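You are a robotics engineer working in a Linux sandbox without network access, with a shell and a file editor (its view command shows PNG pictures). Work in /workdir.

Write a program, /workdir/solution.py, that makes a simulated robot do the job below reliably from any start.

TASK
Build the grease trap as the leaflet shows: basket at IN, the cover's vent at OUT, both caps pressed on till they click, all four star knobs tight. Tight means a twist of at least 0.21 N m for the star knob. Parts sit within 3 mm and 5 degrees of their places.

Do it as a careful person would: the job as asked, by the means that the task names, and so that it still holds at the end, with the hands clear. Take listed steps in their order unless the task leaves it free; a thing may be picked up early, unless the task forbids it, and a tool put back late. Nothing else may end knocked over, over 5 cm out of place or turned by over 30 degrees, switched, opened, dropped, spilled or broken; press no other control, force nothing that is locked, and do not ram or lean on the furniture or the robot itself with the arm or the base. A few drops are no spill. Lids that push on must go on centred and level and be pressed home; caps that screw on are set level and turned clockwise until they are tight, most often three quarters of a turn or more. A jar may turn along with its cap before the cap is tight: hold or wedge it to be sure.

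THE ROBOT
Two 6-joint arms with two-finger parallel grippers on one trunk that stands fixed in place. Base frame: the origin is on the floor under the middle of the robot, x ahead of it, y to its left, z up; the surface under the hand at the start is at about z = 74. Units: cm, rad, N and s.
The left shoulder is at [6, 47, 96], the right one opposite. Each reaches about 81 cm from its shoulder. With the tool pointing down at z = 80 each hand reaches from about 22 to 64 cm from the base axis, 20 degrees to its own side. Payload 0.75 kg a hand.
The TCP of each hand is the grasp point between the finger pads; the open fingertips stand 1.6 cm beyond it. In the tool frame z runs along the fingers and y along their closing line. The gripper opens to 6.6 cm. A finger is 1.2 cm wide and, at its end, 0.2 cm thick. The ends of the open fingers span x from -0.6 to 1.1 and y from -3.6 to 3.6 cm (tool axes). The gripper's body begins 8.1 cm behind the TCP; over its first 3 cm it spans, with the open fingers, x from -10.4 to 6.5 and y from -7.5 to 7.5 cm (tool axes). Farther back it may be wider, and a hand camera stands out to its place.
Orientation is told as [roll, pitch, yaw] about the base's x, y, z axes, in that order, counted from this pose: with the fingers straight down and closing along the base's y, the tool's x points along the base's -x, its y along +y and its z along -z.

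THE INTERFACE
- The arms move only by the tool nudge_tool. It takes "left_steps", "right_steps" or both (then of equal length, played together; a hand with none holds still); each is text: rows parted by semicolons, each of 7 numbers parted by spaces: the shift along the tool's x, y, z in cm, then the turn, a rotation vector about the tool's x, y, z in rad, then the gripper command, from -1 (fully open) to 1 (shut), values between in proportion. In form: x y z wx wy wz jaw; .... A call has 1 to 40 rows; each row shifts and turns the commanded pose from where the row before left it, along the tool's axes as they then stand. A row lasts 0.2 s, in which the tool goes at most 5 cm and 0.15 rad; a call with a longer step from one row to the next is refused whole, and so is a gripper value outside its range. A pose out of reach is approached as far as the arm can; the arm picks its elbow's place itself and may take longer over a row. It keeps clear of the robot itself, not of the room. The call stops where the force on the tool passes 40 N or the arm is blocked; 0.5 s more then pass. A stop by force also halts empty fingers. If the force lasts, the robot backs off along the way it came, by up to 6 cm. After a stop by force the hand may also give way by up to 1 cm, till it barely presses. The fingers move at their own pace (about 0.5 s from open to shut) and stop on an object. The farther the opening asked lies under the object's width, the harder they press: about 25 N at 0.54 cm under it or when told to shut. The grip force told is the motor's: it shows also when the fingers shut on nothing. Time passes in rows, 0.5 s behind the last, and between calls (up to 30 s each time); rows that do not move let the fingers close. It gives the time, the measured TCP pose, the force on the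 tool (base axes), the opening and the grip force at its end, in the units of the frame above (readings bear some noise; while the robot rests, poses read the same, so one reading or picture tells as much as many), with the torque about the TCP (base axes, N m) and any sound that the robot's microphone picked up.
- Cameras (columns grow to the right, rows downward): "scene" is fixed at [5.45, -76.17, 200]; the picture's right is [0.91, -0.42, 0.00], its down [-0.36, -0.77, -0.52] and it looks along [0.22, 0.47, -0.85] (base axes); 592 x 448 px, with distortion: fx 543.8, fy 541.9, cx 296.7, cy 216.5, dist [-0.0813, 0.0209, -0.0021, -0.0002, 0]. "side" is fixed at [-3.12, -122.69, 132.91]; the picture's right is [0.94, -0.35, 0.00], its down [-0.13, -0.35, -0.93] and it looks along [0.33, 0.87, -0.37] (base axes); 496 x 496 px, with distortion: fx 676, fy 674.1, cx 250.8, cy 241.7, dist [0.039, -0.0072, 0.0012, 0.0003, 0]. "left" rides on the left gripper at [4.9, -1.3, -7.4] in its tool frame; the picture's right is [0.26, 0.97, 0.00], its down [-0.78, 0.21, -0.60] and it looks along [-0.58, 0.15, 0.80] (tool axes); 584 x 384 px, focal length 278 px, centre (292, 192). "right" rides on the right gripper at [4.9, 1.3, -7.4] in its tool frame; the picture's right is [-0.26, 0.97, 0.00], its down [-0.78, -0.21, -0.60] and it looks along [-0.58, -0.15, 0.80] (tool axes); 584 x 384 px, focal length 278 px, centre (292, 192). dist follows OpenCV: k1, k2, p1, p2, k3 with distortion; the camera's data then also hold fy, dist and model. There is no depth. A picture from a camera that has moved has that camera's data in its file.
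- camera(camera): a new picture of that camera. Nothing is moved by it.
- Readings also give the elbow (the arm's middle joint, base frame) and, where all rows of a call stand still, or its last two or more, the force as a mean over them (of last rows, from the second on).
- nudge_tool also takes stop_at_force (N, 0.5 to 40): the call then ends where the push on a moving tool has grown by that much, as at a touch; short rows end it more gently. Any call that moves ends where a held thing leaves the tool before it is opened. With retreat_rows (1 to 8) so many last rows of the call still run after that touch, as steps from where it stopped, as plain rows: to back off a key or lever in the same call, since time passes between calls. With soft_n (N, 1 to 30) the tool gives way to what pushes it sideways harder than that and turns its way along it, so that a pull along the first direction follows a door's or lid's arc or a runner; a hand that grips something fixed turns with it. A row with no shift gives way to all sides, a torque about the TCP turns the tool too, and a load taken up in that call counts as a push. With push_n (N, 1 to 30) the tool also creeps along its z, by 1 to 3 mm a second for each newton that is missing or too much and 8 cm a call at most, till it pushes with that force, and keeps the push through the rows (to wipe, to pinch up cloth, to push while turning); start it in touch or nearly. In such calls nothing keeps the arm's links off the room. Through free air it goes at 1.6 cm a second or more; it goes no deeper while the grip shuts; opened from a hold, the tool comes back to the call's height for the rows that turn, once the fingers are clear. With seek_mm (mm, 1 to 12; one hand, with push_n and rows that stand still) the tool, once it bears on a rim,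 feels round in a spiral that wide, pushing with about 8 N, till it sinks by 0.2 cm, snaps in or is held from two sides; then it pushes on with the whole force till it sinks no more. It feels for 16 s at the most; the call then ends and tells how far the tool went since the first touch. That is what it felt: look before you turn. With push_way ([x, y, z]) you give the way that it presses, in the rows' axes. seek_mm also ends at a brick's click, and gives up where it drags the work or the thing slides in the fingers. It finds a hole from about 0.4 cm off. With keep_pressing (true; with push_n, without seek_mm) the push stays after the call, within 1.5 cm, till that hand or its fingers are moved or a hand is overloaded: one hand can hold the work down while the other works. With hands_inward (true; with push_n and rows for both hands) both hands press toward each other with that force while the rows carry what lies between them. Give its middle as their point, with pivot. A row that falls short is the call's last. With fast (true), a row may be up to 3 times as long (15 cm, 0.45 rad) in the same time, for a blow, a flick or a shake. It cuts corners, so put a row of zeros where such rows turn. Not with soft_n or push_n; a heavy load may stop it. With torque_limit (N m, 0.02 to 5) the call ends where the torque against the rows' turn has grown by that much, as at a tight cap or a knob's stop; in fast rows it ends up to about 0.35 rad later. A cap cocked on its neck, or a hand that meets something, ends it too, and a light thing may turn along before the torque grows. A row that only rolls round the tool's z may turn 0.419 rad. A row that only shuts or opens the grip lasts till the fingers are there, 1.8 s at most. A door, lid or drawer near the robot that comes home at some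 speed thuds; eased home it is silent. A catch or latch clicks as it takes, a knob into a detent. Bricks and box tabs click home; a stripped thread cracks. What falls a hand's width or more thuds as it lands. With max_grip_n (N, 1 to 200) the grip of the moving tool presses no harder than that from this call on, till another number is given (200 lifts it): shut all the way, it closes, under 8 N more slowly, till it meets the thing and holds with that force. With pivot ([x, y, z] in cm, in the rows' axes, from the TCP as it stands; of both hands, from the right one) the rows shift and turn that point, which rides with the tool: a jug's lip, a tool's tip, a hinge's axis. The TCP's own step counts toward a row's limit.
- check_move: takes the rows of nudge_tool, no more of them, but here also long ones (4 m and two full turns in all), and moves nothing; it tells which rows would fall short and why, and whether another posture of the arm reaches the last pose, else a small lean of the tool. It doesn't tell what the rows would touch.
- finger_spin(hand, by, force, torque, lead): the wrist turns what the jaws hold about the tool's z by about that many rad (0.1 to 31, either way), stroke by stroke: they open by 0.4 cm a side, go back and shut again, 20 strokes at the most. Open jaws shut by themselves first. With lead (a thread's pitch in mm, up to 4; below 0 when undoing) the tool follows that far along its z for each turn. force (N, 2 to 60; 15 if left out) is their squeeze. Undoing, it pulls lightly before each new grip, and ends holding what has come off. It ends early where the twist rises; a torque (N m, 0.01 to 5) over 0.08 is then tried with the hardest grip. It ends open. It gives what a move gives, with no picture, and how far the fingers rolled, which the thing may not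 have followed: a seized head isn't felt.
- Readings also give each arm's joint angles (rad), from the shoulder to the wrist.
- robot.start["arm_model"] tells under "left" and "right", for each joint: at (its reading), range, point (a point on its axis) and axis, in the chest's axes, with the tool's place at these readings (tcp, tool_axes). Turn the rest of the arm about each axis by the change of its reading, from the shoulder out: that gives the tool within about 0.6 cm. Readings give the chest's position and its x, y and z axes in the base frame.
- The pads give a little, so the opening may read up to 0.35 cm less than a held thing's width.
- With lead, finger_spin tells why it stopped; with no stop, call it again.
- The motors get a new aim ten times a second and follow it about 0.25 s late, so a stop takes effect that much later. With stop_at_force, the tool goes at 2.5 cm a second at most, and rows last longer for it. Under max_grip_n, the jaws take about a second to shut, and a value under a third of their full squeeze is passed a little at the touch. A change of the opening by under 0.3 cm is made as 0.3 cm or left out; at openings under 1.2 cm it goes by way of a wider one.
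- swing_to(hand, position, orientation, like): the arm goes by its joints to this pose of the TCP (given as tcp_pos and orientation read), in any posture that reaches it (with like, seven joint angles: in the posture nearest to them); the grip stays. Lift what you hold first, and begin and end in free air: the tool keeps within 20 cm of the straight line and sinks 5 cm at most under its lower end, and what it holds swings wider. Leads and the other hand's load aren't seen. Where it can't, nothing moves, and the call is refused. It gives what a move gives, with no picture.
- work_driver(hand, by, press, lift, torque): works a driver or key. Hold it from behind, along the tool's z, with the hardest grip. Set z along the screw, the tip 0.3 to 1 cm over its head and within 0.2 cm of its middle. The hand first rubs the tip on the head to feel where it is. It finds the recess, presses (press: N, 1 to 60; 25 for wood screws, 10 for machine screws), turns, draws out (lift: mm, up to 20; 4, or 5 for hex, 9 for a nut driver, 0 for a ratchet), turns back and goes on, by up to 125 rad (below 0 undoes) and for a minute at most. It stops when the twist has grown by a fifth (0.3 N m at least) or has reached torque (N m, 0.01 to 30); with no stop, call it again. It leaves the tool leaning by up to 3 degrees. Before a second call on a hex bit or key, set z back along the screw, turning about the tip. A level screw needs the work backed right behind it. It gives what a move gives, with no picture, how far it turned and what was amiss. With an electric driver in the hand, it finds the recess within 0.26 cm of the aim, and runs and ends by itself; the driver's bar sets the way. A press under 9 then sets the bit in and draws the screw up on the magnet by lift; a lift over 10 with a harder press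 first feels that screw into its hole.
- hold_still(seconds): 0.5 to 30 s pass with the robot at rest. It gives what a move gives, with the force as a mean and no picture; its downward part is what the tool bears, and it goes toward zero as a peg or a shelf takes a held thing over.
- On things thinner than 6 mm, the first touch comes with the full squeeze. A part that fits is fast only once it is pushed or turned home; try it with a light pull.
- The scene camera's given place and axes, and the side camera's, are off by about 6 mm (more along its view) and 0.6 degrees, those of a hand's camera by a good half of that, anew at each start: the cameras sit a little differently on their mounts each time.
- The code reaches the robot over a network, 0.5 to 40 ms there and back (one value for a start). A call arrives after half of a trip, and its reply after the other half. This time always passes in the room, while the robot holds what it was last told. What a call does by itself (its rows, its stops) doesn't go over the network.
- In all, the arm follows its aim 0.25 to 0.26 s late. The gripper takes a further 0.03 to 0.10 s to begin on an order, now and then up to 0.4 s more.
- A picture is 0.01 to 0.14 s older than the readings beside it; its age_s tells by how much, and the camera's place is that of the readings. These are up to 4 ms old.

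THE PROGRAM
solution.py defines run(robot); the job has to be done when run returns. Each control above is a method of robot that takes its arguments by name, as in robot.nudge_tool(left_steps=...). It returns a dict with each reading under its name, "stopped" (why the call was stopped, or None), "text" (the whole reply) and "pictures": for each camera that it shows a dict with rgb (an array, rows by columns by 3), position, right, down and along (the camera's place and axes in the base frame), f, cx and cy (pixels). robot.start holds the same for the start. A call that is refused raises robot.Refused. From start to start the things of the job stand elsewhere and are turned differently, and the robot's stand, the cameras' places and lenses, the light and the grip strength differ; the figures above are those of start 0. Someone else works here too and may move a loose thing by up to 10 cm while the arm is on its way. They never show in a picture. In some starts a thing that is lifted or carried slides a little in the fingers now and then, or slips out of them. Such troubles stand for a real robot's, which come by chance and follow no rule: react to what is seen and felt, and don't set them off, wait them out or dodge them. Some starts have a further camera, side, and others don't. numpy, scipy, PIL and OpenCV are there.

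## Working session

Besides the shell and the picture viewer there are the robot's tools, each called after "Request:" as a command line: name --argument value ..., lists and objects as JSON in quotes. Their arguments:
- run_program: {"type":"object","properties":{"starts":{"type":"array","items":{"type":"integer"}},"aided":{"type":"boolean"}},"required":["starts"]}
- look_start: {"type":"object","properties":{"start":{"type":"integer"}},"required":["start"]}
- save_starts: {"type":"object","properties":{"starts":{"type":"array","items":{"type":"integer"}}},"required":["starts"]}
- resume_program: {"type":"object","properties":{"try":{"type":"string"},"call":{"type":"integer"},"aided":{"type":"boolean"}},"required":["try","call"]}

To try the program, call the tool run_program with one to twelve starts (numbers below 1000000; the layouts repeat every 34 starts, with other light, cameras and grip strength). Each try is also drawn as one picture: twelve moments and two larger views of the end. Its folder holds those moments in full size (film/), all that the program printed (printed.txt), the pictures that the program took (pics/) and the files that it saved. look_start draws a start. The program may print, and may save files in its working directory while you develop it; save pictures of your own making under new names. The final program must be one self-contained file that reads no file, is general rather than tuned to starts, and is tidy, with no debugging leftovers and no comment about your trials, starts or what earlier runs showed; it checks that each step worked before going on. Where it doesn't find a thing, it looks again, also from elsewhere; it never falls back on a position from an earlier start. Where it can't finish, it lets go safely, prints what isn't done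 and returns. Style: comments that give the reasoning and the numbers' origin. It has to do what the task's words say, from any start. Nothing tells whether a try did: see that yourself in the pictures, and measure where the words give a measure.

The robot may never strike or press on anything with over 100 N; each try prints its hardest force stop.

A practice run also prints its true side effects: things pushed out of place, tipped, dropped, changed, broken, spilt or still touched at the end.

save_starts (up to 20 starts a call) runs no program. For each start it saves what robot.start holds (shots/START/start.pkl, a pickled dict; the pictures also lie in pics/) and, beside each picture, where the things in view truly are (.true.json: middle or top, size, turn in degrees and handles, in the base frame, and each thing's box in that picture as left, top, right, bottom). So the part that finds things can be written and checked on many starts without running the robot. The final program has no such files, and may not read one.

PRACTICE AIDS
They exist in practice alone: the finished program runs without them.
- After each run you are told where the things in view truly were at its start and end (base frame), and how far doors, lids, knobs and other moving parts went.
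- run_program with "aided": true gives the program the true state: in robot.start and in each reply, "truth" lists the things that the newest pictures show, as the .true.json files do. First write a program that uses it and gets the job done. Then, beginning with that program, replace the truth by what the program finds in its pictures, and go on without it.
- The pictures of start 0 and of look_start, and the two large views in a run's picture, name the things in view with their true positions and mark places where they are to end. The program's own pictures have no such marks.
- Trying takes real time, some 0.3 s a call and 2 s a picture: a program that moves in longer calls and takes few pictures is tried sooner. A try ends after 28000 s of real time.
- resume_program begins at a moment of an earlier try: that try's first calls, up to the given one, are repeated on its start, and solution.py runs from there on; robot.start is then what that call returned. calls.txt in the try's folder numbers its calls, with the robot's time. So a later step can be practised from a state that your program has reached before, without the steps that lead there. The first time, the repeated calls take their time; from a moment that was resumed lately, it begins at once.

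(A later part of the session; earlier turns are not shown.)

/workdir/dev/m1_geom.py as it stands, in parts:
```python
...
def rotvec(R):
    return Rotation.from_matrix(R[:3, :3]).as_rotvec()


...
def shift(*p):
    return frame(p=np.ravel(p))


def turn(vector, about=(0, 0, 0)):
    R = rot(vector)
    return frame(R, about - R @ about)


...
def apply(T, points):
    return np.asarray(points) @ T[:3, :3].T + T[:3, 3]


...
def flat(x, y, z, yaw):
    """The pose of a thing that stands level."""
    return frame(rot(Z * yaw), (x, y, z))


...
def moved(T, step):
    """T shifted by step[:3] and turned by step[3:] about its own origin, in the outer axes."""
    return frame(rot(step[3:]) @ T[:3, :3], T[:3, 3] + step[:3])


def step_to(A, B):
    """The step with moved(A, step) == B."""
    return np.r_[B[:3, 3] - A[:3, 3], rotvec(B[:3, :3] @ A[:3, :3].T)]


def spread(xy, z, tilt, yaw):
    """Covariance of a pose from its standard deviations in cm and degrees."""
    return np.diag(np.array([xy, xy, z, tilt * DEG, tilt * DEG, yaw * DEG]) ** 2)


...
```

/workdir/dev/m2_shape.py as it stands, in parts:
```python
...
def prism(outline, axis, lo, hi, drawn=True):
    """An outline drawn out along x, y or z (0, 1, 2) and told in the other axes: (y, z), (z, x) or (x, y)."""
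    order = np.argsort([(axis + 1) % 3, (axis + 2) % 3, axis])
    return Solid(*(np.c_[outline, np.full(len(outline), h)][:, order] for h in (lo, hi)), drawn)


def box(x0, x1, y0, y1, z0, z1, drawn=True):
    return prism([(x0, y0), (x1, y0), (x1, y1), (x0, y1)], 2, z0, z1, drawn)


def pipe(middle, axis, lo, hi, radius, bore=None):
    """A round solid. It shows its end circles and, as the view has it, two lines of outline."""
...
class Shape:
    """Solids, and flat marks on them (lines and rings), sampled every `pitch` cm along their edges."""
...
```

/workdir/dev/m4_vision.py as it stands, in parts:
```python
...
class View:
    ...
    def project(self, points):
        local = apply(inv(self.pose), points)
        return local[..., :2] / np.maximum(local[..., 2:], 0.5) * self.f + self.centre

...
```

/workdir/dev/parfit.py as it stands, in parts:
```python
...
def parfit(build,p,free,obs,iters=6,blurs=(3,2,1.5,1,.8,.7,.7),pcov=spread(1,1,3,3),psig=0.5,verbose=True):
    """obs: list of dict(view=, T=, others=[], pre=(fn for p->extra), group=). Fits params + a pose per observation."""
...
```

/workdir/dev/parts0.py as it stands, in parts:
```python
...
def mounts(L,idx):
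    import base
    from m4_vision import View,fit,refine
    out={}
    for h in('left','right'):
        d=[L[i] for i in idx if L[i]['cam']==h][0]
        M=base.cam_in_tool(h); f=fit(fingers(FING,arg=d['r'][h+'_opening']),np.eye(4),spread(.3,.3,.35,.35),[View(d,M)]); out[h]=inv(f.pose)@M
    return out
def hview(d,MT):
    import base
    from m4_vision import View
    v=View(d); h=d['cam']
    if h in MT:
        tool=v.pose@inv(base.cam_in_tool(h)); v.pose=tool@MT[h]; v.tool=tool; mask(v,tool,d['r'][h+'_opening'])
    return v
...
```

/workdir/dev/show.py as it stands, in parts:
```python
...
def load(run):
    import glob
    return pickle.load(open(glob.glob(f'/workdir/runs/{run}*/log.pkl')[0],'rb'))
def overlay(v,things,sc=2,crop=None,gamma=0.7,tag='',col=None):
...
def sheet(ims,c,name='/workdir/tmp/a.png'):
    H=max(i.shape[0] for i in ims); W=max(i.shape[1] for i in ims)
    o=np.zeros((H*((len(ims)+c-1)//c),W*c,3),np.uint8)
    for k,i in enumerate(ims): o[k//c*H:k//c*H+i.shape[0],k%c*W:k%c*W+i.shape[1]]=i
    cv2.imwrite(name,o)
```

```bash
cd /workdir
cat >> dev/parts0.py <<'E'
OFF16=dict(right=np.array([-1.56,-0.22,0.46,4.84,-0.31,-3.28])*DEG,left=np.array([0.82,-0.25,0.85,-1.1,-2.12,-3.77])*DEG)
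def cview(d,MT):
    import base
    v=hview(d,MT); h=d['cam']
    if h in MT:
        q=base.ik(h,v.tool); q[[0,1,3,4,5,6]]+=OFF16[h]; v.tool=base.fk(h,q); v.pose=v.tool@MT[h]
    return v
FIT=dict(w=2.6,h=6.4,t=0.55,g=0.22,cw=1.8,cz=0.6,pz=2.75,r=1.6,b=1.35,sl=2.6,li=0.5,lt=0.08)
def slide(p,z0=0):
    S=[box(-p.g,p.g,-p.cw,p.cw,z0+p.cz,z0+p.h)]
    for s in(-1,1): S.append(prism([(z0,s*p.t),(z0+p.h,s*p.t),(z0+p.h,s*p.g),(z0+p.li,s*p.g),(z0,s*(p.t-p.lt))],1,-p.w,p.w))
    return S
def inlet(p,like=None):
    p=NS(**p); return Shape(slide(p)+[pipe((0,p.pz),0,s*p.t,s*p.sl,p.r,p.b) for s in(-1,1)],0.25,like=like)
TEE=dict(FIT,px=-3.3,pr=1.6,pb=1.35,z0=-4.8,z1=4.6,il=1.9)
def tee(p,like=None):
    p=NS(**p); return Shape(slide(p)+[pipe((0,p.pz),0,p.t,p.sl,p.r,p.b),pipe((0,p.pz),0,-p.il,-p.t,p.r),pipe((p.px,0),2,p.z0,p.z1,p.pr,p.pb)],0.25,like=like)
BAS=dict(a=2.9,b=5.5,h=7.5,t=0.25,pw=0.5,pt=0.3,bw=0.55,bz=10.8,H=11.8)
def basket(p,like=None):
    p=NS(**p); S=[box(-p.a,p.a,-p.b,p.b,0,p.t),box(-p.bw,p.bw,-p.b,p.b,p.bz,p.H)]
    for s in(-1,1):
        S+=[box(s*(p.a-p.t),s*p.a,-p.b,p.b,p.t,p.h),box(-p.a+p.t,p.a-p.t,s*(p.b-p.t),s*p.b,p.t,p.h),box(-p.pw,p.pw,s*(p.b-p.pt),s*p.b,p.h,p.bz)]
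    return Shape(S,0.4,like=like)
PL=dict(t=0.2,w=7.55,H=12.2,ww=5.8,w0=7.6,w1=10.2,fw=5.8,fh=2.8)
def weir(p,like=None):
    p=NS(**p); return Shape([box(-p.t,p.t,-p.w,p.w,0,p.w0),box(-p.t,p.t,-p.w,p.w,p.w1,p.H)]+[box(-p.t,p.t,s*p.ww,s*p.w,p.w0,p.w1) for s in(-1,1)],0.4,like=like)
def scum(p,like=None):
    p=NS(**p); return Shape([box(-p.t,p.t,-p.w,p.w,p.fh,p.H)]+[box(-p.t,p.t,s*p.fw,s*p.w,0,p.fh) for s in(-1,1)],0.4,like=like)
COV=dict(L=13,W=9.9,t=0.45,hr=0.37,hl=4.2,hw=0.65,hz=3.0,H=4.1,p0=2.9,p1=3.9,pw=0.5,vx=8.6,vr=1.3,vz=1.1,ur=0.95,ub=0.7,uz=2.0,l0=-5.8,l1=5.8,m0=-7.0,m1=-3.8,hx=10.0,hy=8.9)
def cover(p,like=None):
    p=NS(**p); S=[box(-p.L,p.L,-p.W,p.W,0,p.t),box(-p.hl,p.hl,-p.hw,p.hw,p.hz,p.H),pipe((p.vx,0),2,p.t,p.vz,p.vr),pipe((p.vx,0),2,p.vz,p.uz,p.ur,p.ub)]
    S+=[box(s*p.p0,s*p.p1,-p.pw,p.pw,p.t,p.hz) for s in(-1,1)]
    c=[(p.l0,p.m0,p.t),(p.l1,p.m0,p.t),(p.l1,p.m1,p.t),(p.l0,p.m1,p.t)]
    return Shape(S,0.5,list(zip(c,c[1:]+c[:1])),[(np.array([s*p.hx,u*p.hy,p.t]),2,p.hr) for s in(-1,1) for u in(-1,1)],like=like)
KN=dict(R=1.5,r=1.1,tw=0.15,bw=0.5,z0=0.6,H=1.6,hub=0.75,b=0.3)
def knob(p,like=None):
    p=NS(**p); S=[pipe((0,0),2,0,p.z0,p.hub)]
    for k in range(3):
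        R=rot(Z*k*np.pi/3)[:2,:2]; a=p.r*np.cos(np.pi/6); c=p.r/2
        S.append(prism(np.array([(p.R,p.tw),(a,c),(-a,c),(-p.R,p.tw),(-p.R,-p.tw),(-a,-c),(a,-c),(p.R,-p.tw)])@R.T,2,p.z0,p.H))
    return Shape(S,0.15,rings=[(np.array([0,0,p.H]),2,p.b)],like=like)
RED=dict(r=1.85,z0=0.6,H=2.3,pr=1.3); GRN=dict(r=1.45,z0=0.3,H=1.6,pr=1.3)
def cap(p,like=None):
    p=NS(**p); return Shape([pipe((0,0),2,p.z0,p.H,p.r),pipe((0,0),2,0,p.z0,p.pr)],0.2,like=like)
def fitshow(build,p,T,idx,free,L,MT,cov,others=(),sc=None,R=None,rounds=2,N=400,cols=3,psig=0.3,pc=spread(.12,.12,.5,.5)):
    from parfit import parfit,fit,overlay,sheet
    V=[cview(L[i],MT) for i in idx]; sh=build(p)
    f=fit(sh,T,cov,V,others,starts=300,keep=8); T=f.pose; print('pose',T[:3,3],rotvec(T)/DEG,f.share)
    obs=[dict(view=v,T=T,T0=T,cov=pc,others=others) for v in V]
    for r in range(rounds):
        p=parfit(build,p,free,obs,blurs=(5,3,2,1.5,1.2,1,.8) if r==0 else (2,1.5,1,.8),psig=psig,verbose=r==rounds-1)
        m=np.mean([step_to(T,o['T']) for o in obs],0); T=moved(T,m)
        for o in obs: o['T0']=T
    print('pose',T[:3,3],rotvec(T)/DEG)
    sh=build(p); ims=[]
    for i,o in zip(idx,obs):
        v=o['view']; P=v.project(apply(o['T'],sh.corners)); lo=np.clip(P.min(0)-8,0,v.size); hi=np.clip(P.max(0)+8,0,v.size); s=min(N/(hi-lo).max(),6)
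        ims.append(overlay(v,[(sh,o['T'])],s,(*lo,*hi),tag=i,col=(0,0,255) if build not in(basket,cap) else (255,0,0)))
    return p,T,ims
E
cat > tmp/t6.py <<'E'
import sys,time; sys.path.insert(0,'/workdir/dev')
from parfit import *; from parts0 import *; import base
L=load('006'); MT=mounts(load('008'),[8,9])
p,T,a=fitshow(inlet,FIT,flat(36,-15.9,76,-90*DEG),range(5,11),['t','g','cw','pz','r','b','sl','li'],L,MT,spread(.2,.2,2,2))
best=None
V=[cview(L[i],MT) for i in range(11,17)]
q=dict(TEE,**p); sh=tee(q)
for yaw in range(0,360,15):
  for tl in(58,-58):
    T=shift(28.8,-35.4,76.8)@turn(Z*yaw*DEG)@turn(Y*tl*DEG)@shift(-sh.middle)
    f=fit(sh,T,spread(.3,.3,6,6),V,starts=30,keep=1)
    if f and(best is None or f.score>best.score): best=f; print(yaw,tl,f.share)
p,T,b=fitshow(tee,q,best.pose,range(11,17),['pz','px','pr','pb','z0','z1','il','sl'],L,MT,spread(.2,.2,2,2),rounds=3)
print(apply(T,tee(p).middle))
sheet(a+b,4)
E
rm -f tmp/a.png; export OMP_NUM_THREADS=1 OPENBLAS_NUM_THREADS=1; time python tmp/t6.py
```

```text
pose [ 36.   -15.5   75.73] [ -0.22   0.33 -90.  ] 0.553630317359799
share 0.789 [0.83 0.79 0.82 0.78 0.77 0.78]
t=0.557(3), g=0.207(3), cw=1.796(13), pz=2.605(13), r=1.591(5), b=1.585(8), sl=2.608(6), li=0.418(146)
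pose [ 36.   -15.54  75.92] [ -0.05   0.11 -90.26]
0 58 0.06116867990151135
0 -58 0.06470464756473433
30 58 0.054572560749892064
45 58 0.052900477602022156
75 58 0.07127329429970053
120 58 0.4872777619901061
pose [ 29.13 -34.61  75.31] [-66.69   4.29  98.68] 0.48669044568397685
share 0.812 [0.79 0.79 0.83 0.77 0.86 0.84]
pz=2.601(11), px=-3.251(9), pr=1.588(3), pb=1.588(6), z0=-4.793(300), z1=4.594(9), il=1.810(18), sl=2.608(20)
pose [ 29.13 -34.65  75.51] [-66.78   4.3   98.78]
[ 28.63 -35.    76.74]
real	0m8.620s
user	0m8.101s
sys	0m0.358s
```

View /workdir/tmp/a.png

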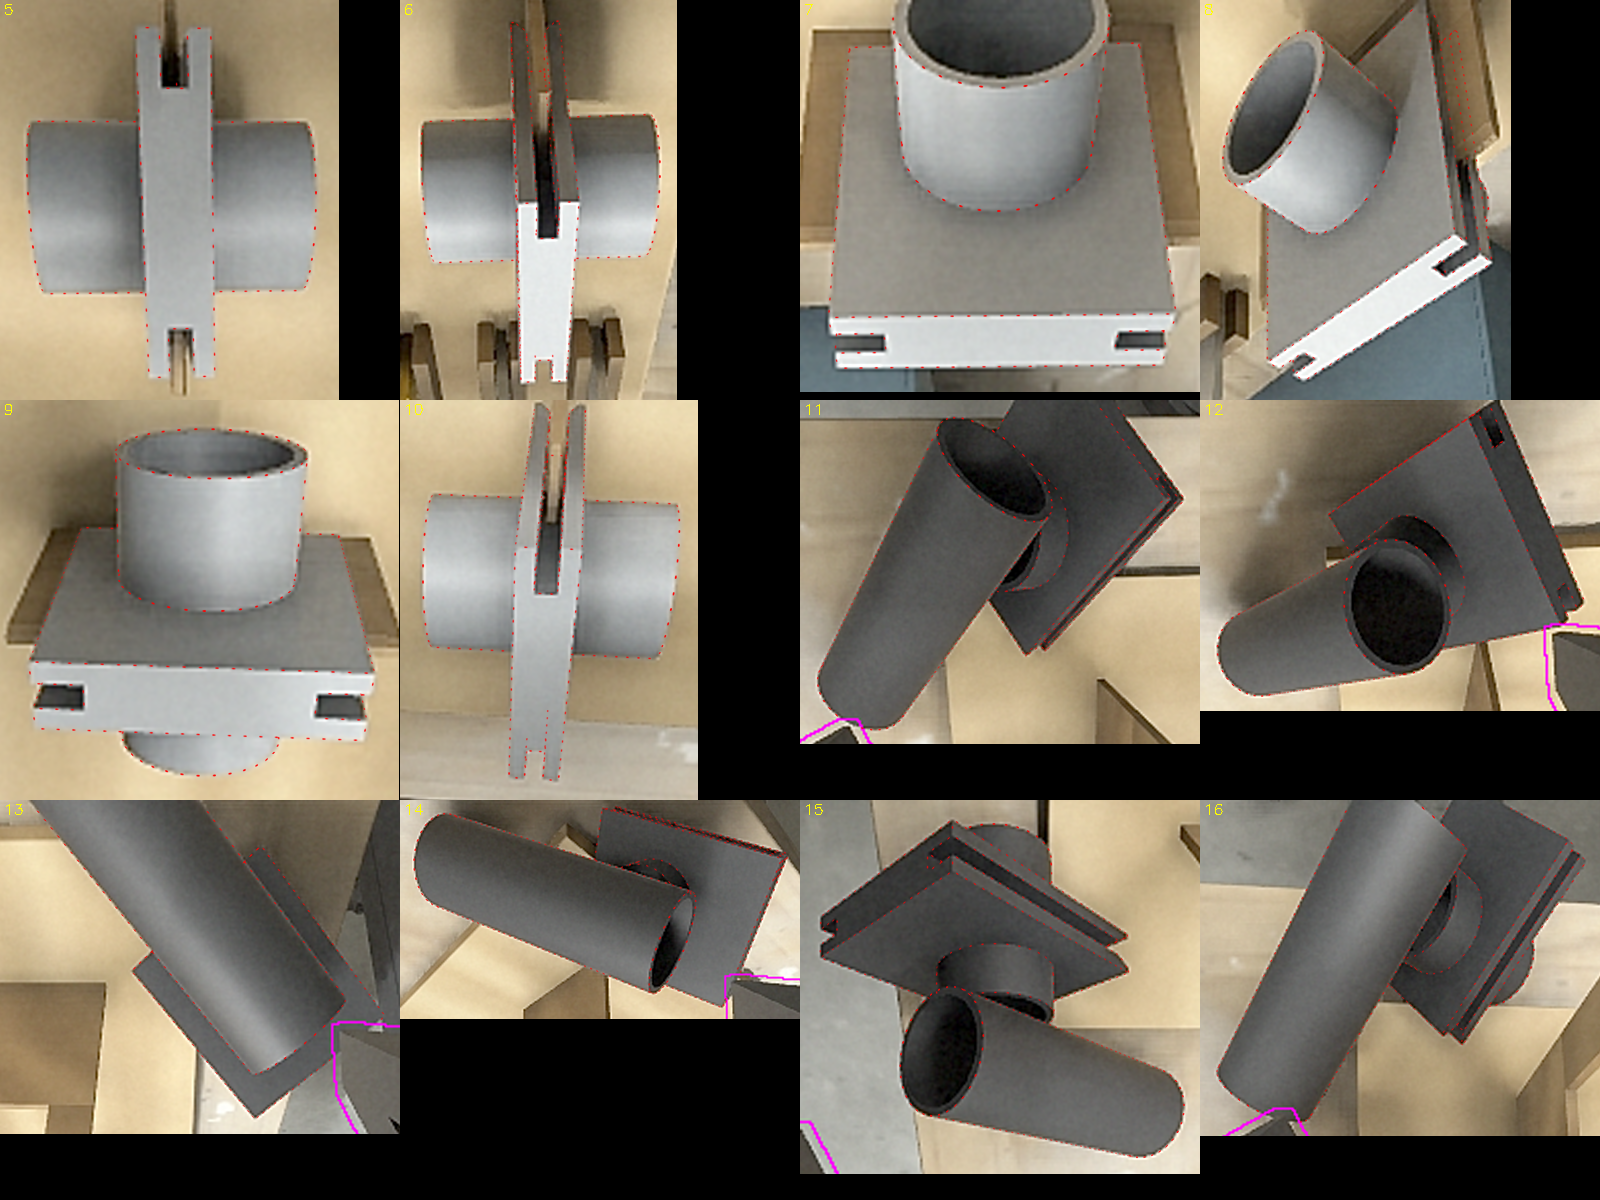

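```bash
cd /workdir; cat > tmp/t7.py <<'E'
import sys,time; sys.path.insert(0,'/workdir/dev')
from parfit import *; from parts0 import *; import base
L=load('006'); L8=load('008'); MT=mounts(L8,[8,9])
print([(t['name'][:6],t['centre'],t['yaw']) for t in L[5]['truth']])
ims=[]
p,T,a=fitshow(basket,dict(BAS,h=7.0),flat(59.9,-35.6,74.8,-142*DEG),range(17,20),['h','pw','bw','bz'],L,MT,spread(.3,.3,1,2),psig=1); ims+=a
p,T,a=fitshow(cover,COV,flat(50.5,40,74.8,-90*DEG),[26,27,28,29,31,34,35,32,33],[k for k in COV if k not in('L','W')],L,MT,spread(.3,.3,1,2),rounds=3,psig=.6); ims+=a[:5]
p,T,a=fitshow(knob,KN,flat(29.3,44.1,74.8,-38*DEG),[30,31,34],['r','tw','z0','hub','b','R'],L,MT,spread(.3,.3,1,10)); ims+=a[:2]
p,T,a=fitshow(cap,RED,flat(32.5,35.5,74.8,0),[32,33,34,35],['r','z0'],L,MT,spread(.3,.1,1,1)); ims+=a[1::2]
p,T,a=fitshow(cap,GRN,flat(31.5,28.4,74.8,0),[32,33,34,35],['r','z0'],L,MT,spread(.3,.1,1,1)); ims+=a[1::2]
S=[(weir(PL),flat(52.5,y,74.8,-90*DEG)) for y in(-13.2,-16.8)]+[(scum(PL),flat(52.5,y,74.8,-90*DEG)) for y in(-20.4,-24)]
p,T,a=fitshow(weir,PL,S[0][1],[33,34,36,44,41],['ww','w0','w1'],L8,MT,spread(.3,.1,3,1),S[1:],psig=1); ims+=a[:2]
sheet(ims,4)
E
rm -f tmp/a.png; export OMP_NUM_THREADS=1 OPENBLAS_NUM_THREADS=1; time python tmp/t7.py
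```

```text
[('grease', [44.8, 5.1, 81.2], -86.0), ('strain', [59.9, -35.8, 80.7], -142.0), ('weir p', [52.5, -13.4, 80.9], -90.0), ('scum p', [52.5, -20.6, 80.9], -90.0), ('weir p', [52.5, -17.0, 80.9], -90.0), ('scum p', [52.5, -24.2, 80.9], -90.0), ('inlet ', [36.0, -15.9, 79.2], -90.0), ('outlet', [28.8, -35.4, 76.8], 92.0), ('grease', [50.5, 40.0, 76.8], -90.0), ('roddin', [32.5, 35.5, 75.9], -180.0), ('star k', [36.3, 59.4, 74.8], -79.0), ('star k', [29.7, 58.6, 74.8], 66.0), ('star k', [36.6, 47.5, 75.6], 176.0), ('star k', [29.3, 44.1, 75.6], -38.0), ('vent c', [31.5, 28.4, 75.6], 179.0), ('trap p', [45.0, -23.9, 79.1], -90.0)]
pose [ 59.91 -35.41  73.52] [   0.59    0.37 -142.76] 0.4130261909558016
share 0.540 [0.58 0.51 0.53]
h=6.999(13), pw=0.587(11), bw=0.551(6), bz=11.786(13)
pose [ 60.01 -35.27  73.47] [   2.14    0.98 -142.37]
pose [50.64 39.83 74.33] [ -0.22   0.29 -90.25] 0.26909508405706517
share 0.719 [0.75 0.73 0.72 0.71 0.67 0.72 0.73 0.72 0.74]
t=0.497(10), hr=0.350(11), hl=4.430(14), hw=0.675(5), hz=3.992(16), H=3.989(16), p0=3.040(18), p1=4.162(14), pw=0.662(9), vx=9.608(9), vr=1.494(8), vz=0.850(16), ur=1.016(7), ub=0.932(9), uz=1.813(14), l0=-6.051(19), l1=6.044(17), m0=-6.549(10), m1=-3.503(10), hx=10.022(18), hy=8.900(17)
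pose [50.58 39.86 74.45] [ -0.42   0.51 -90.49]
pose [28.86 44.02 74.9 ] [ -0.14   0.57 -38.18] 0.29383872844290987
share 0.575 [0.65 0.58 0.52]
r=1.122(8), tw=0.091(9), z0=0.549(25), hub=1.077(23), b=0.302(9), R=1.557(11)
pose [29.23 44.09 74.83] [ -0.04   0.75 -38.47]
pose [32.46 35.49 74.6 ] [-1.04  1.26  0.  ] 0.3786897314817248
share 0.745 [0.74 0.75 0.8  0.71]
r=1.813(7), z0=0.701(22)
pose [32.43 35.51 74.58] [-1.16  1.92  0.  ]
pose [31.41 28.47 74.51] [ 1.46  1.61 -0.02] 0.45907985183176353
share 0.816 [0.78 0.83 0.77 0.86]
r=1.406(6), z0=0.094(22)
pose [31.37 28.49 74.63] [ 1.28  1.8  -0.01]
pose [ 52.01 -12.76  74.92] [ -0.14   1.42 -91.23] 0.4072796838066311
share 0.634 [0.67 0.71 0.83 0.52 0.52]
ww=5.540(16), w0=7.114(16), w1=10.166(17)
pose [ 52.05 -12.83  74.82] [ -0.21   2.29 -91.28]
real	0m6.846s
user	0m6.435s
sys	0m0.357s
```

View /workdir/tmp/a.png

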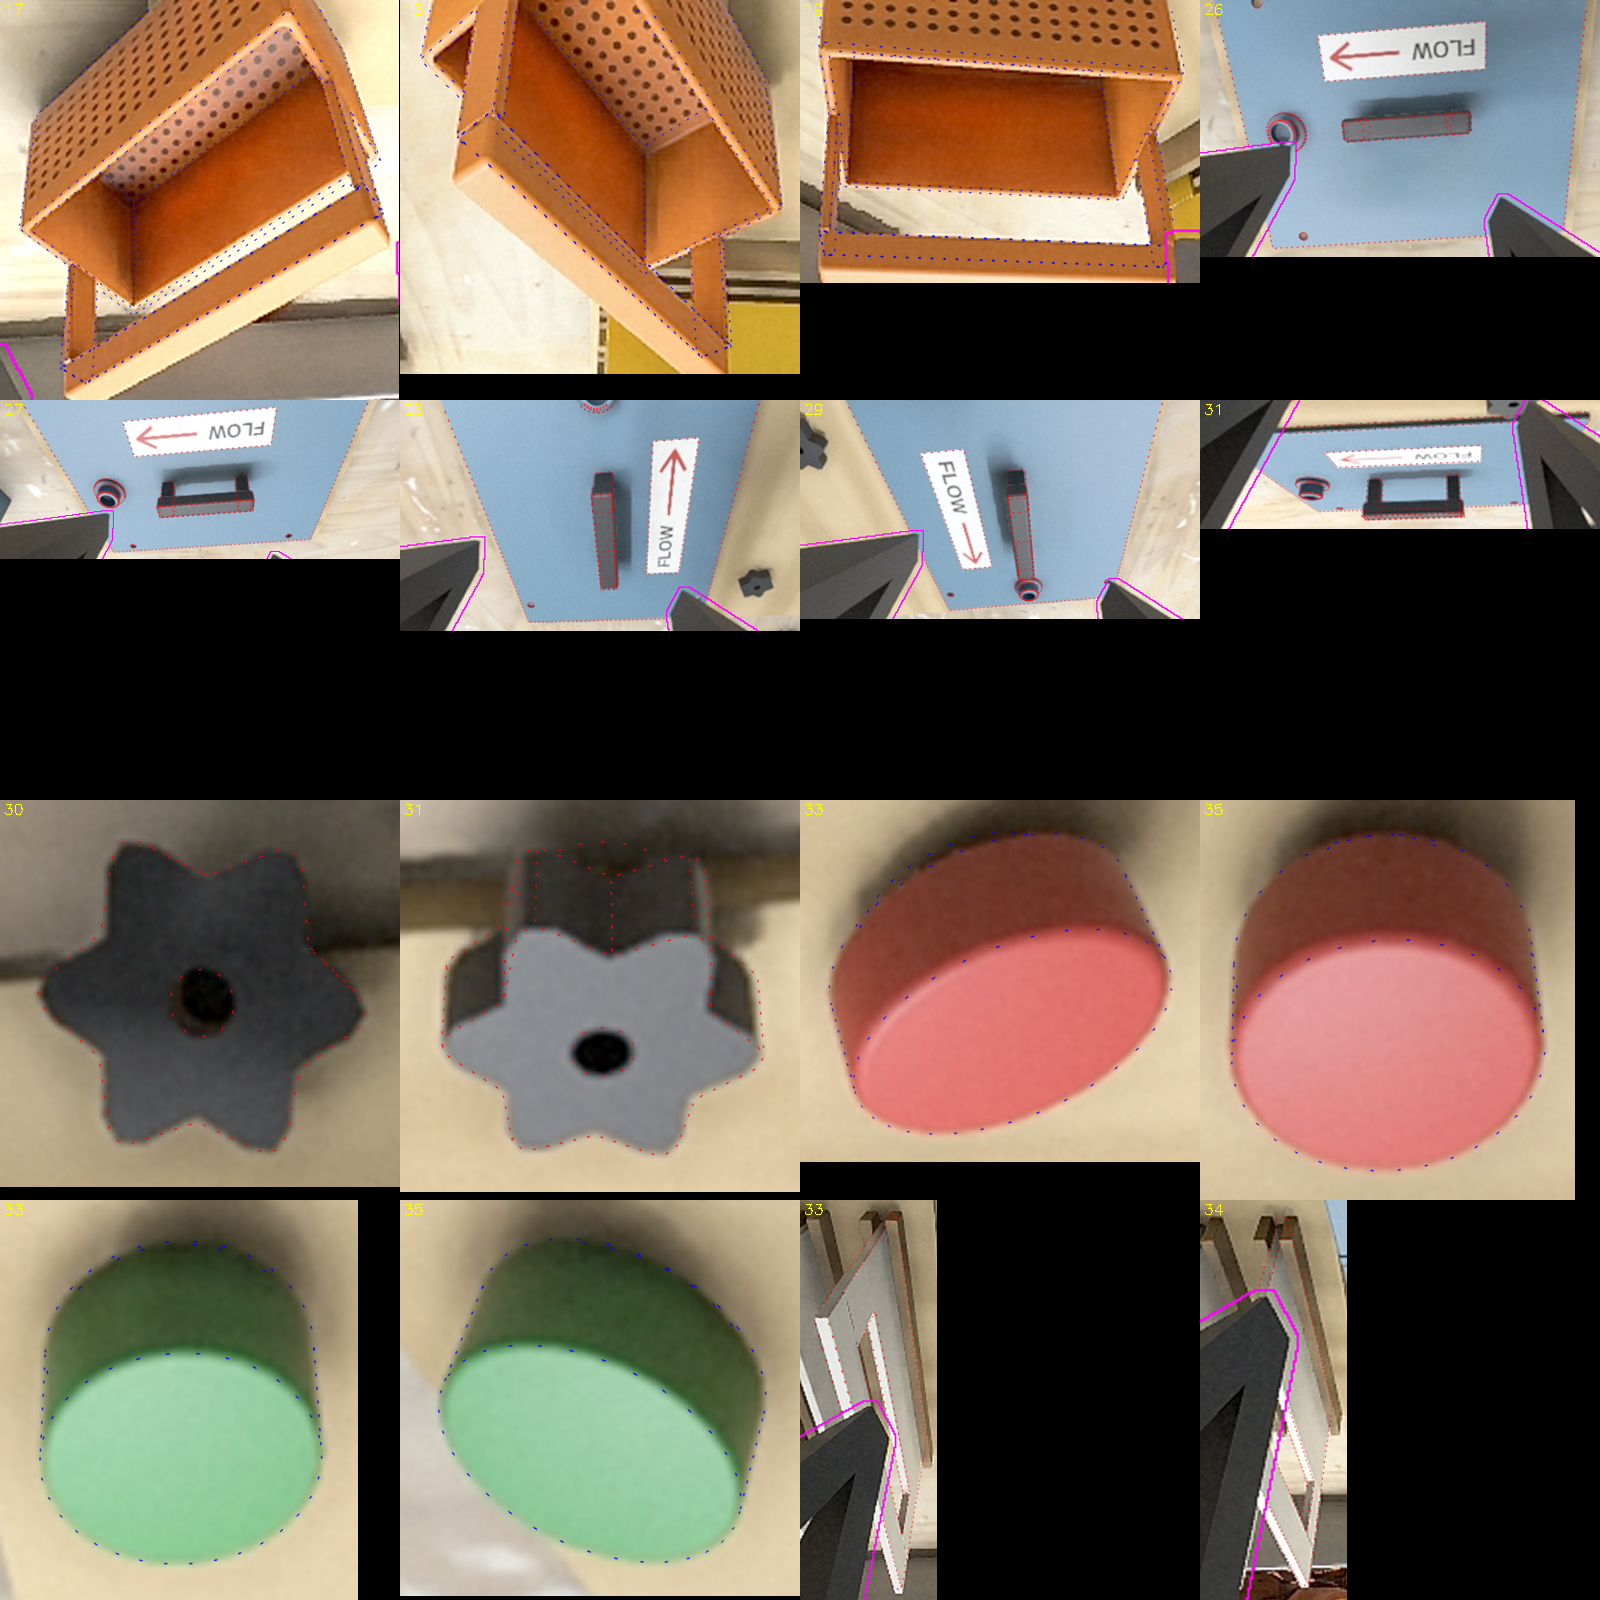

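```bash
cd /workdir; cat >> dev/parts0.py <<'E'
PB=dict(a=13,b=16,t=0.8,rx=-10.5,ry=7.5,rg=0.3,rt=0.4,rl=7.6,rh=2.6,ix=-8.0,iy=-9.0,iw=3.4,ih=6.0,ht=0.15,tx=7.5,ty=-9.0,tw=3.4,th=10.2,tn=7.4,nw=1.85)
def pboard(p,like=None):
    p=NS(**p); S=[box(-p.a,p.a,-p.b,p.b,0,p.t)]
    for k in range(4):
        for s in(-1,1): S.append(box(p.rx+3.6*k+s*p.rg,p.rx+3.6*k+s*(p.rg+p.rt),p.ry-p.rl,p.ry+p.rl,p.t,p.rh))
    for x,y,w,h,n in((p.ix,p.iy,p.iw,p.ih,2.6),(p.tx,p.ty,p.tw,p.th,p.tn)):
        S.append(box(x-p.ht,x+p.ht,y-w,y+w,p.t,n))
        S+=[box(x-p.ht,x+p.ht,y+s*p.nw,y+s*w,n,h) for s in(-1,1)]
    return Shape(S,0.5,like=like)
E
cat > tmp/t7.py <<'E'
import sys,time; sys.path.insert(0,'/workdir/dev')
from parfit import *; from parts0 import *; import base
L=load('006'); L8=load('008'); MT=mounts(L8,[8,9])
ims=[]
p,T,a=fitshow(basket,dict(BAS,h=5.7,bz=10.7),flat(59.9,-35.4,74.8,-142*DEG),range(17,20),['h','pw','bw'],L,MT,spread(.2,.1,1,2),psig=1); ims+=a[:2]
sheet(ims,2,'/workdir/tmp/b.png')
PL.update(ww=5.55,w0=7.15,w1=10.2)
S=[(weir(PL),flat(52.5,y,74.8,-90*DEG)) for y in(-13.1,-16.7)]+[(scum(PL),flat(52.5,y,74.8,-90*DEG)) for y in(-20.3,-23.9)]
S=[(pboard(PB),flat(45,-23.6,74,-90*DEG))]+S
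sheet([overlay(cview(L[i],MT),S,1.5,(0,0,584,300),tag=i) for i in(6,13,14,20)]+[overlay(cview(L8[i],MT),S,1.5,(0,0,584,300),tag=i) for i in(33,34)],2)
E
rm -f tmp/a.png; export OMP_NUM_THREADS=1 OPENBLAS_NUM_THREADS=1; time python tmp/t7.py
```

```text
pose [ 59.88 -35.45  74.61] [  -0.     -0.   -142.66] 0.43945636637762175
share 0.640 [0.66 0.65 0.61]
h=6.021(11), pw=0.602(12), bw=0.589(7)
pose [ 59.78 -35.51  74.55] [  -0.78   -0.32 -142.51]
real	0m1.747s
user	0m1.533s
sys	0m0.194s
```

View /workdir/tmp/a.png

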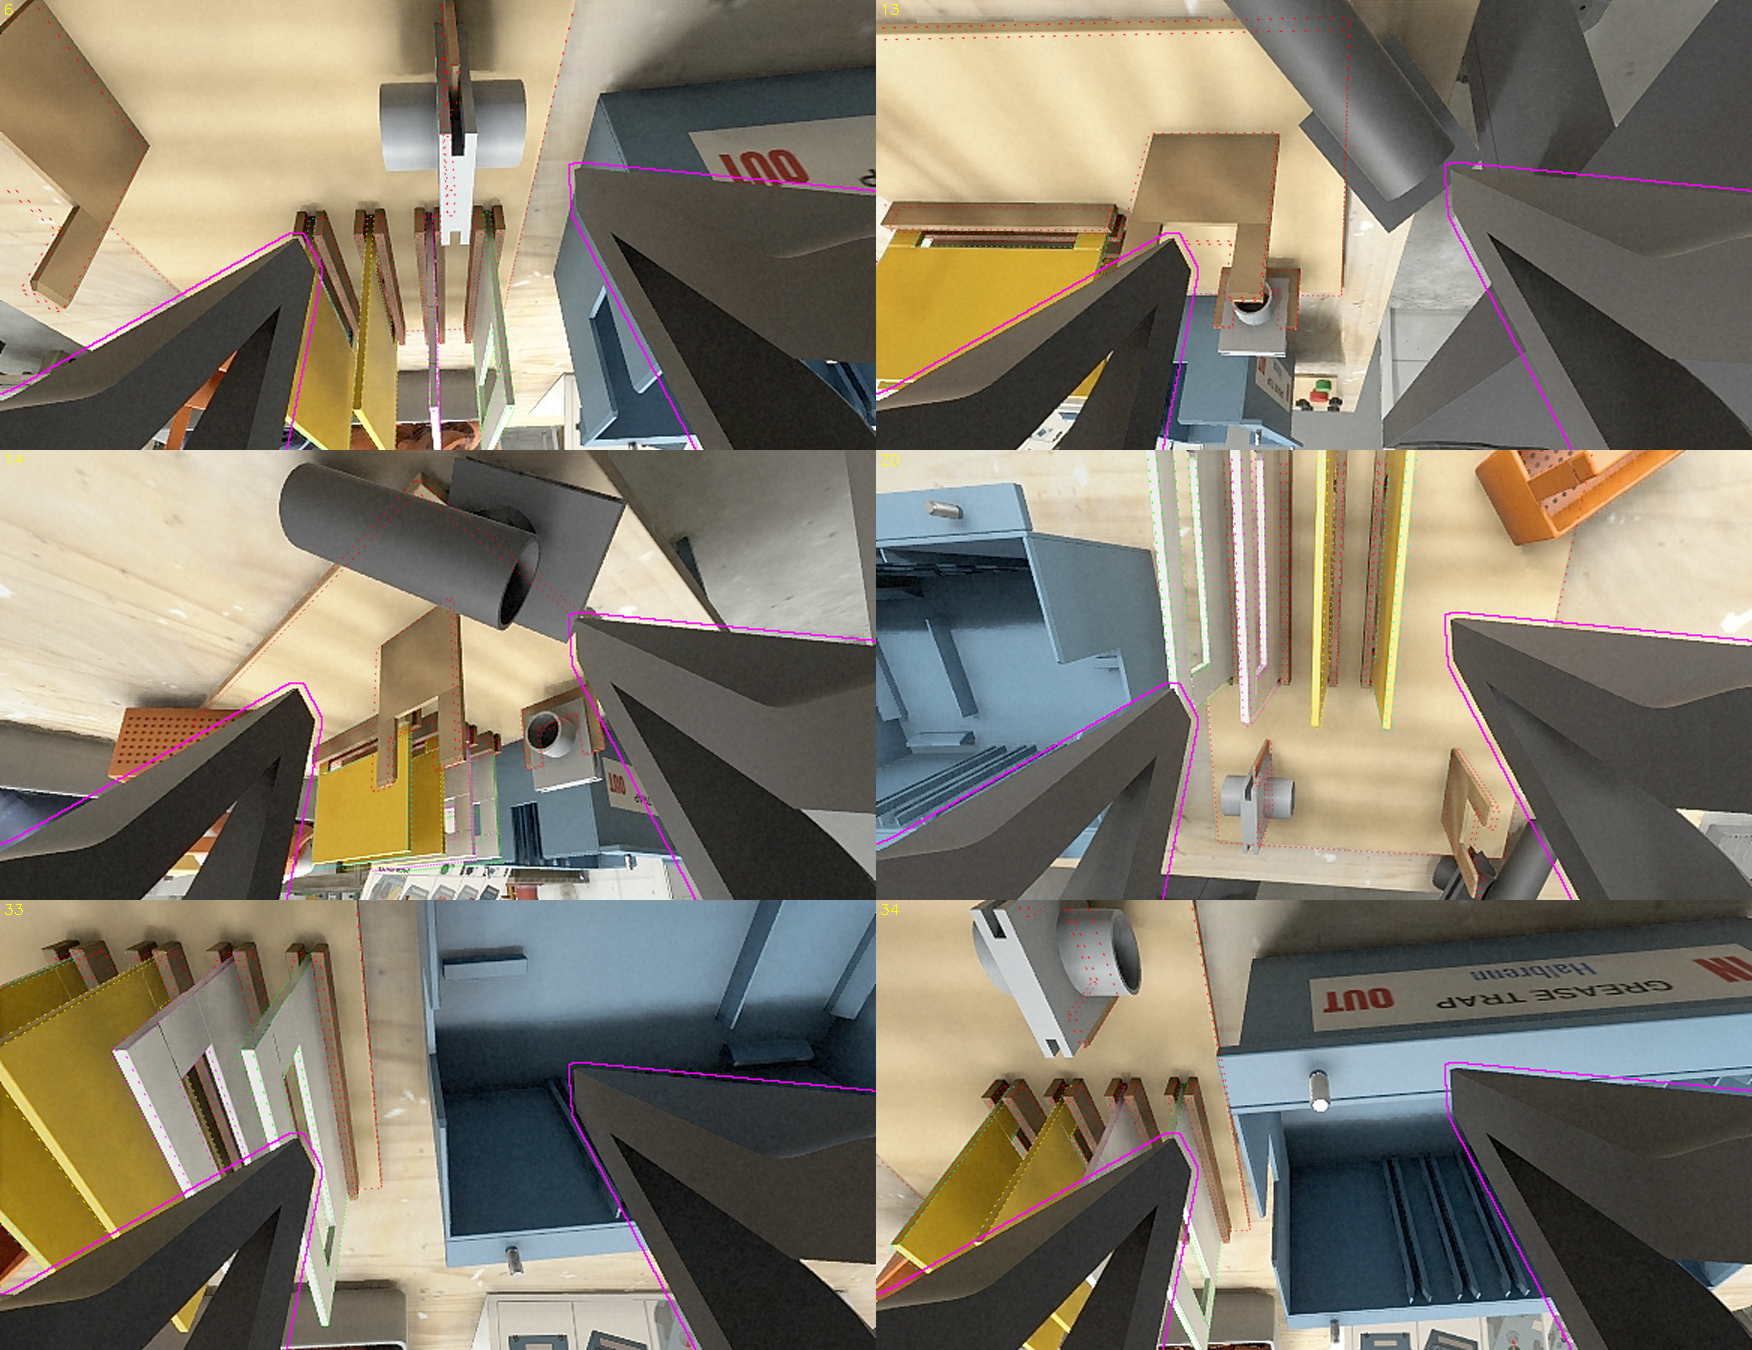

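```bash
cd /workdir; cat > tmp/t7.py <<'E'
import sys,time; sys.path.insert(0,'/workdir/dev')
from parfit import *; from parts0 import *; import base
L=load('006'); L8=load('008'); MT=mounts(L8,[8,9])
PL.update(ww=5.55,w0=7.15,w1=10.2); FIT.update(pz=2.6,g=.21,b=1.38)
S=[(weir(PL),flat(52.4,y,74.8,-90*DEG)) for y in(-13.0,-16.6)]+[(scum(PL),flat(52.4,y,74.8,-90*DEG)) for y in(-20.2,-23.8)]+[(inlet(FIT),flat(36,-15.54,76,-90*DEG))]
LL=L+L8
p,T,a=fitshow(pboard,dict(PB,rl=8,tn=6.8,tx=7.2,iw=3.2,tw=3.2),flat(45,-23.6,74,-90*DEG),[5,6,7,8,9,10,13,14,16,20,21,36+33,36+34,36+36],[k for k in PB if k not in('a','b','t','ht','rt')],LL,MT,spread(.2,.1,.5,1),S,psig=.5,rounds=3)
p,T,a=fitshow(scum,dict(PL,fh=4),S[3][1],[13,14,22,20,21,18,36+33,36+34,36+38],['fw','fh'],LL,MT,spread(.2,.1,1,1),S[:3]+[(pboard(p),T)],psig=1,rounds=3)
sheet(a[:4],4)
E
rm -f tmp/a.png; export OMP_NUM_THREADS=1 OPENBLAS_NUM_THREADS=1; time python tmp/t7.py
python - <<'E'
import json,numpy as np
for s in range(34):
    th=json.load(open(f'/workdir/shots/{s}/pics/000_scene.true.json'))['things']
    import glob
    D={}
    for f in glob.glob(f'/workdir/shots/{s}/pics/*.true.json'):
        for t in json.load(open(f))['things']: D[(t['name'],tuple(t['centre']))]=t
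    g=lambda n:[t for t in D.values() if n in t['name']]
    f=lambda n:' '.join('%3.0f,%3.0f,%4.0f%s'%(*t['centre'][:2],t['yaw'],'/%d'%t['tilt'] if t['tilt'] else '') for t in g(n)) or '-'
    print('%2d'%s,'B',f('parts board')[:7],'| tank',f('tank'),'| bas',f('basket'),'| tee',f('tee'),'| cov',f('cover'),'| red',f('rodding')[:7],'| grn',f('vent cap')[:7],'| kn',' '.join('%.0f,%.0f%s'%(*t['centre'][:2],'/%d'%t['tilt'] if t['tilt'] else '') for t in g('knob')))
E
```

```text
pose [ 44.95 -23.6   73.71] [  0.13   0.11 -90.38] 0.38795106211596503
share 0.649 [0.62 0.63 0.69 0.44 0.69 0.75 0.71 0.64 0.71 0.7  0.63 0.64 0.65 0.84]
rx=-10.535(8), ry=7.516(26), rg=0.430(2), rl=8.010(23), rh=2.843(11), ix=-8.023(12), iy=-9.028(15), iw=3.412(9), ih=6.280(33), tx=7.260(11), ty=-9.044(15), tw=3.408(6), th=10.331(19), tn=6.432(17), nw=1.852(8)
pose [ 44.98 -23.56  73.83] [ -0.55   0.   -90.27]
pose [ 52.44 -23.9   74.61] [ -0.35   0.26 -90.17] 0.5298863362527803
share 0.818 [0.77 0.85 0.92 0.83 0.82 0.79 0.62 0.78 0.69]
fw=6.671(533), fh=1.870(94)
pose [ 52.47 -23.98  74.58] [ -0.48   0.11 -90.21]
 0 B - | tank  42, -2,-126 | bas  53,-48,-124/8 | tee  33,-47,-124/61 | cov  50, 30, -90 | red  33, 23 | grn  32, 18 | kn 36,45/12 28,43/41 38,34 31,34
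 1 B - | tank  50, -3,  -1 | bas  71,-50, -91 | tee  58,-51,  45/58 | cov  68, 33, -19 | red  42, 26 | grn  44, 17 | kn 47,42 41,50 47,35 41,35
 2 B - | tank  51, -7,-140 | bas  61,-56,  88 | tee  35,-42, 168/60 | cov  59, 25,-176 | red  37, 20 | grn  35, 14 | kn 38,44 36,36 42,27 34,30
 3 B  43,-28 | tank  47,  6,  -2 | bas  54,-41, 166 | tee  31,-47, 169/58 | cov  50, 35, -90 | red  32, 30 | grn  28, 25 | kn 41,55 30,54 37,44 34,38
 4 B  51,-34 | tank  53, -3,-105 | bas  64,-44,  94 | tee  33,-55,-114/58 | cov  66, 28,  92 | red  42, 25 | grn  49, 16 | kn 46,41 36,41 50,32 36,31
 5 B - | tank  44, -4, -95 | bas  56,-50, -69/7 | tee  33,-57,  -2/90 | cov  57, 31,  44 | red  35, 22 | grn  36, 15 | kn 38,40 30,45/11 37,34 32,36
 6 B - | tank  55, -7, 106 | bas  60,-59, 108 | tee  45,-42,-122/58 | cov  63, 29,  89 | red  40, 20 | grn  41, 13 | kn 47,36 46,45 46,30 42,30
 7 B - | tank  53, -7, 119 | bas  58,-50,-154 | tee  48,-51, -51/60 | cov  60, 25, -90 | red  42, 20 | grn  43, 14 | kn 56,43 39,42 46,30 38,31/11
 8 B - | tank  55, -7, -72 | bas  69,-56,-105/6 | tee  39,-39, 118/60 | cov  68, 25, -24 | red  44, 20 | grn  43, 13 | kn 49,38 43,43 49,28 41,30
 9 B  45,-34 | tank  41, -3, 170 | bas  59,-45, -51 | tee  28,-45, 100/58 | cov  50, 29, -92 | red  30, 24 | grn  34, 18 | kn 46,49 30,47 36,36 30,36
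10 B - | tank  48,  7,  86 | bas  61,-38,  37/7 | tee  33,-38, -50/60 | cov  50, 40, -90 | red  32, 36 | grn  37, 28 | kn 36,52 39,59 38,44 30,49
11 B - | tank  59, -8,   1 | bas  61,-45,  79 | tee  42,-64, 132/90 | cov  70, 24,-108 | red  41, 21 | grn  47, 12 | kn 55,44 42,44 49,29 43,34
12 B - | tank  55, -8, -92 | bas  62,-57, -60/5 | tee  48,-50, 126/5 | cov  60, 25, -90 | red  43, 20 | grn  40, 10 | kn 45,37 46,44 46,32 41,29
13 B - | tank  48, -7,  -5 | bas  60,-48, 162 | tee  50,-50,  13/54 | cov  50, 25, -92 | red  34, 21 | grn  34, 14 | kn 41,45 32,44 36,31 31,30
14 B - | tank  46, -2,-102 | bas  65,-45,-107 | tee  47,-53,  33/58 | cov  60, 29, 166 | red  38, 26 | grn  36, 17 | kn 42,41 33,41/34 42,34 34,31
15 B - | tank  49, -4, 165 | bas  68,-42,-102/7 | tee  50,-54,-151/90 | cov  55, 29, -92 | red  34, 27 | grn  40, 15 | kn 45,49 37,49 42,31 39,40
16 B - | tank  45,  5, -86 | bas  60,-36,-142 | tee  29,-35,  92/58 | cov  50, 40, -90 | red  32, 36 | grn  32, 28 | kn 36,59 30,59 37,48 29,44
17 B - | tank  50, -7, -48 | bas  60,-57,  89 | tee  36,-62, -89/58 | cov  56, 25,   3 | red  35, 20 | grn  36, 14 | kn 39,42 32,45 38,29 31,29
18 B - | tank  43,  3, 113 | bas  62,-39,-134/7 | tee  35,-30,  -4/54 | cov  58, 35, 168 | red  30, 31 | grn  34, 24 | kn 38,46 36,52 37,38 31,39
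19 B - | tank  50, -4,  -1 | bas  71,-43,-169 | tee  48,-36, 139/58 | cov  70, 33, 171 | red  46, 24 | grn  46, 15 | kn 54,49 48,48 48,34 41,34
20 B - | tank  52, -4,  25 | bas  61,-52, -85 | tee  41,-50, 143/58 | cov  53, 31, -87 | red  35, 23 | grn  38, 16 | kn 40,49 35,43 40,35 35,36
21 B - | tank  53, -0, 176 | bas  68,-46, 140/12 | tee  52,-40,  12/54 | cov  60, 30, -64 | red  35, 25 | grn  36, 18 | kn 41,49 36,39 42,34 33,31/11
22 B - | tank  48, -8,  25 | bas  55,-57,-122/5 | tee  30,-42,-167/61 | cov  54, 24,  60 | red  34, 22 | grn  34, 10 | kn 37,36 36,44 37,29 31,27
23 B - | tank  49, -9,  21 | bas  57,-52, -74 | tee  52,-62,-148/90 | cov  56, 25, -90 | red  38, 20 | grn  35, 13 | kn 42,38 34,38 42,29 38,30
24 B - | tank  42, -8, 169 | bas  49,-54, -80/9 | tee  39,-38, -99/90 | cov  50, 25, -90 | red  30, 22 | grn  30, 15 | kn 45,44 31,36 38,29 29,28
25 B  45,-24 | tank  48,  9,  87 | bas  51,-39,-131/7 | tee  35,-24, 132/54 | cov  50, 40, -90 | red  35, 35 | grn  34, 29 | kn 37,58 29,57 38,44 33,44
26 B  43,-29 | tank  49, -0,  13 | bas  59,-41,-153 | tee  34,-32,-119/1 | cov  52, 39, -88 | red  35, 30 | grn  38, 25 | kn 37,55 30,54 38,41 32,41
27 B  56,-29 | tank  58,  3, 111 | bas  60,-40,  71 | tee  40,-37, 152/60 | cov  65, 36,   1 | red  42, 30 | grn  44, 24 | kn 40,55 41,46 48,39 39,38
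28 B  45,-39 | tank  46, -9,  82 | bas  57,-47,-139 | tee  40,-53, -41/60 | cov  50, 25, -90 | red  26, 19 | grn  34, 14 | kn 45,44 32,38 38,29 31,29
29 B - | tank  44, -2, 100 | bas  57,-48,-120/8 | tee  33,-56, -15/90 | cov  56, 30, -90 | red  35, 22 | grn  40, 19 | kn 45,49 37,49 42,34 33,33/46
30 B  55,-34 | tank  53, -2, -27 | bas  60,-42, 114 | tee  41,-33,  90/54 | cov  60, 29, -90 | red  42, 25 | grn  39, 15 | kn 49,50 41,50 47,34 42,37
31 B - | tank  54, -5, -86 | bas  72,-43, 149/6 | tee  45,-55, -42/90 | cov  69, 28, 107 | red  40, 25 | grn  44, 19 | kn 48,47 38,42/42 47,38 40,36
32 B  45,-39 | tank  42, -8, -27 | bas  49,-48, -98 | tee  36,-51, -25/54 | cov  50, 25, -90 | red  34, 17 | grn  35, 11 | kn 41,44 30,40/36 36,27 31,29
33 B  45,-29 | tank  43,  1,  32 | bas  50,-42, 127 | tee  34,-44,-113/60 | cov  50, 35, -90 | red  28, 30 | grn  30, 22 | kn 36,48 31,46 37,38 31,39
real	0m6.297s
user	0m5.568s
sys	0m0.380s
```

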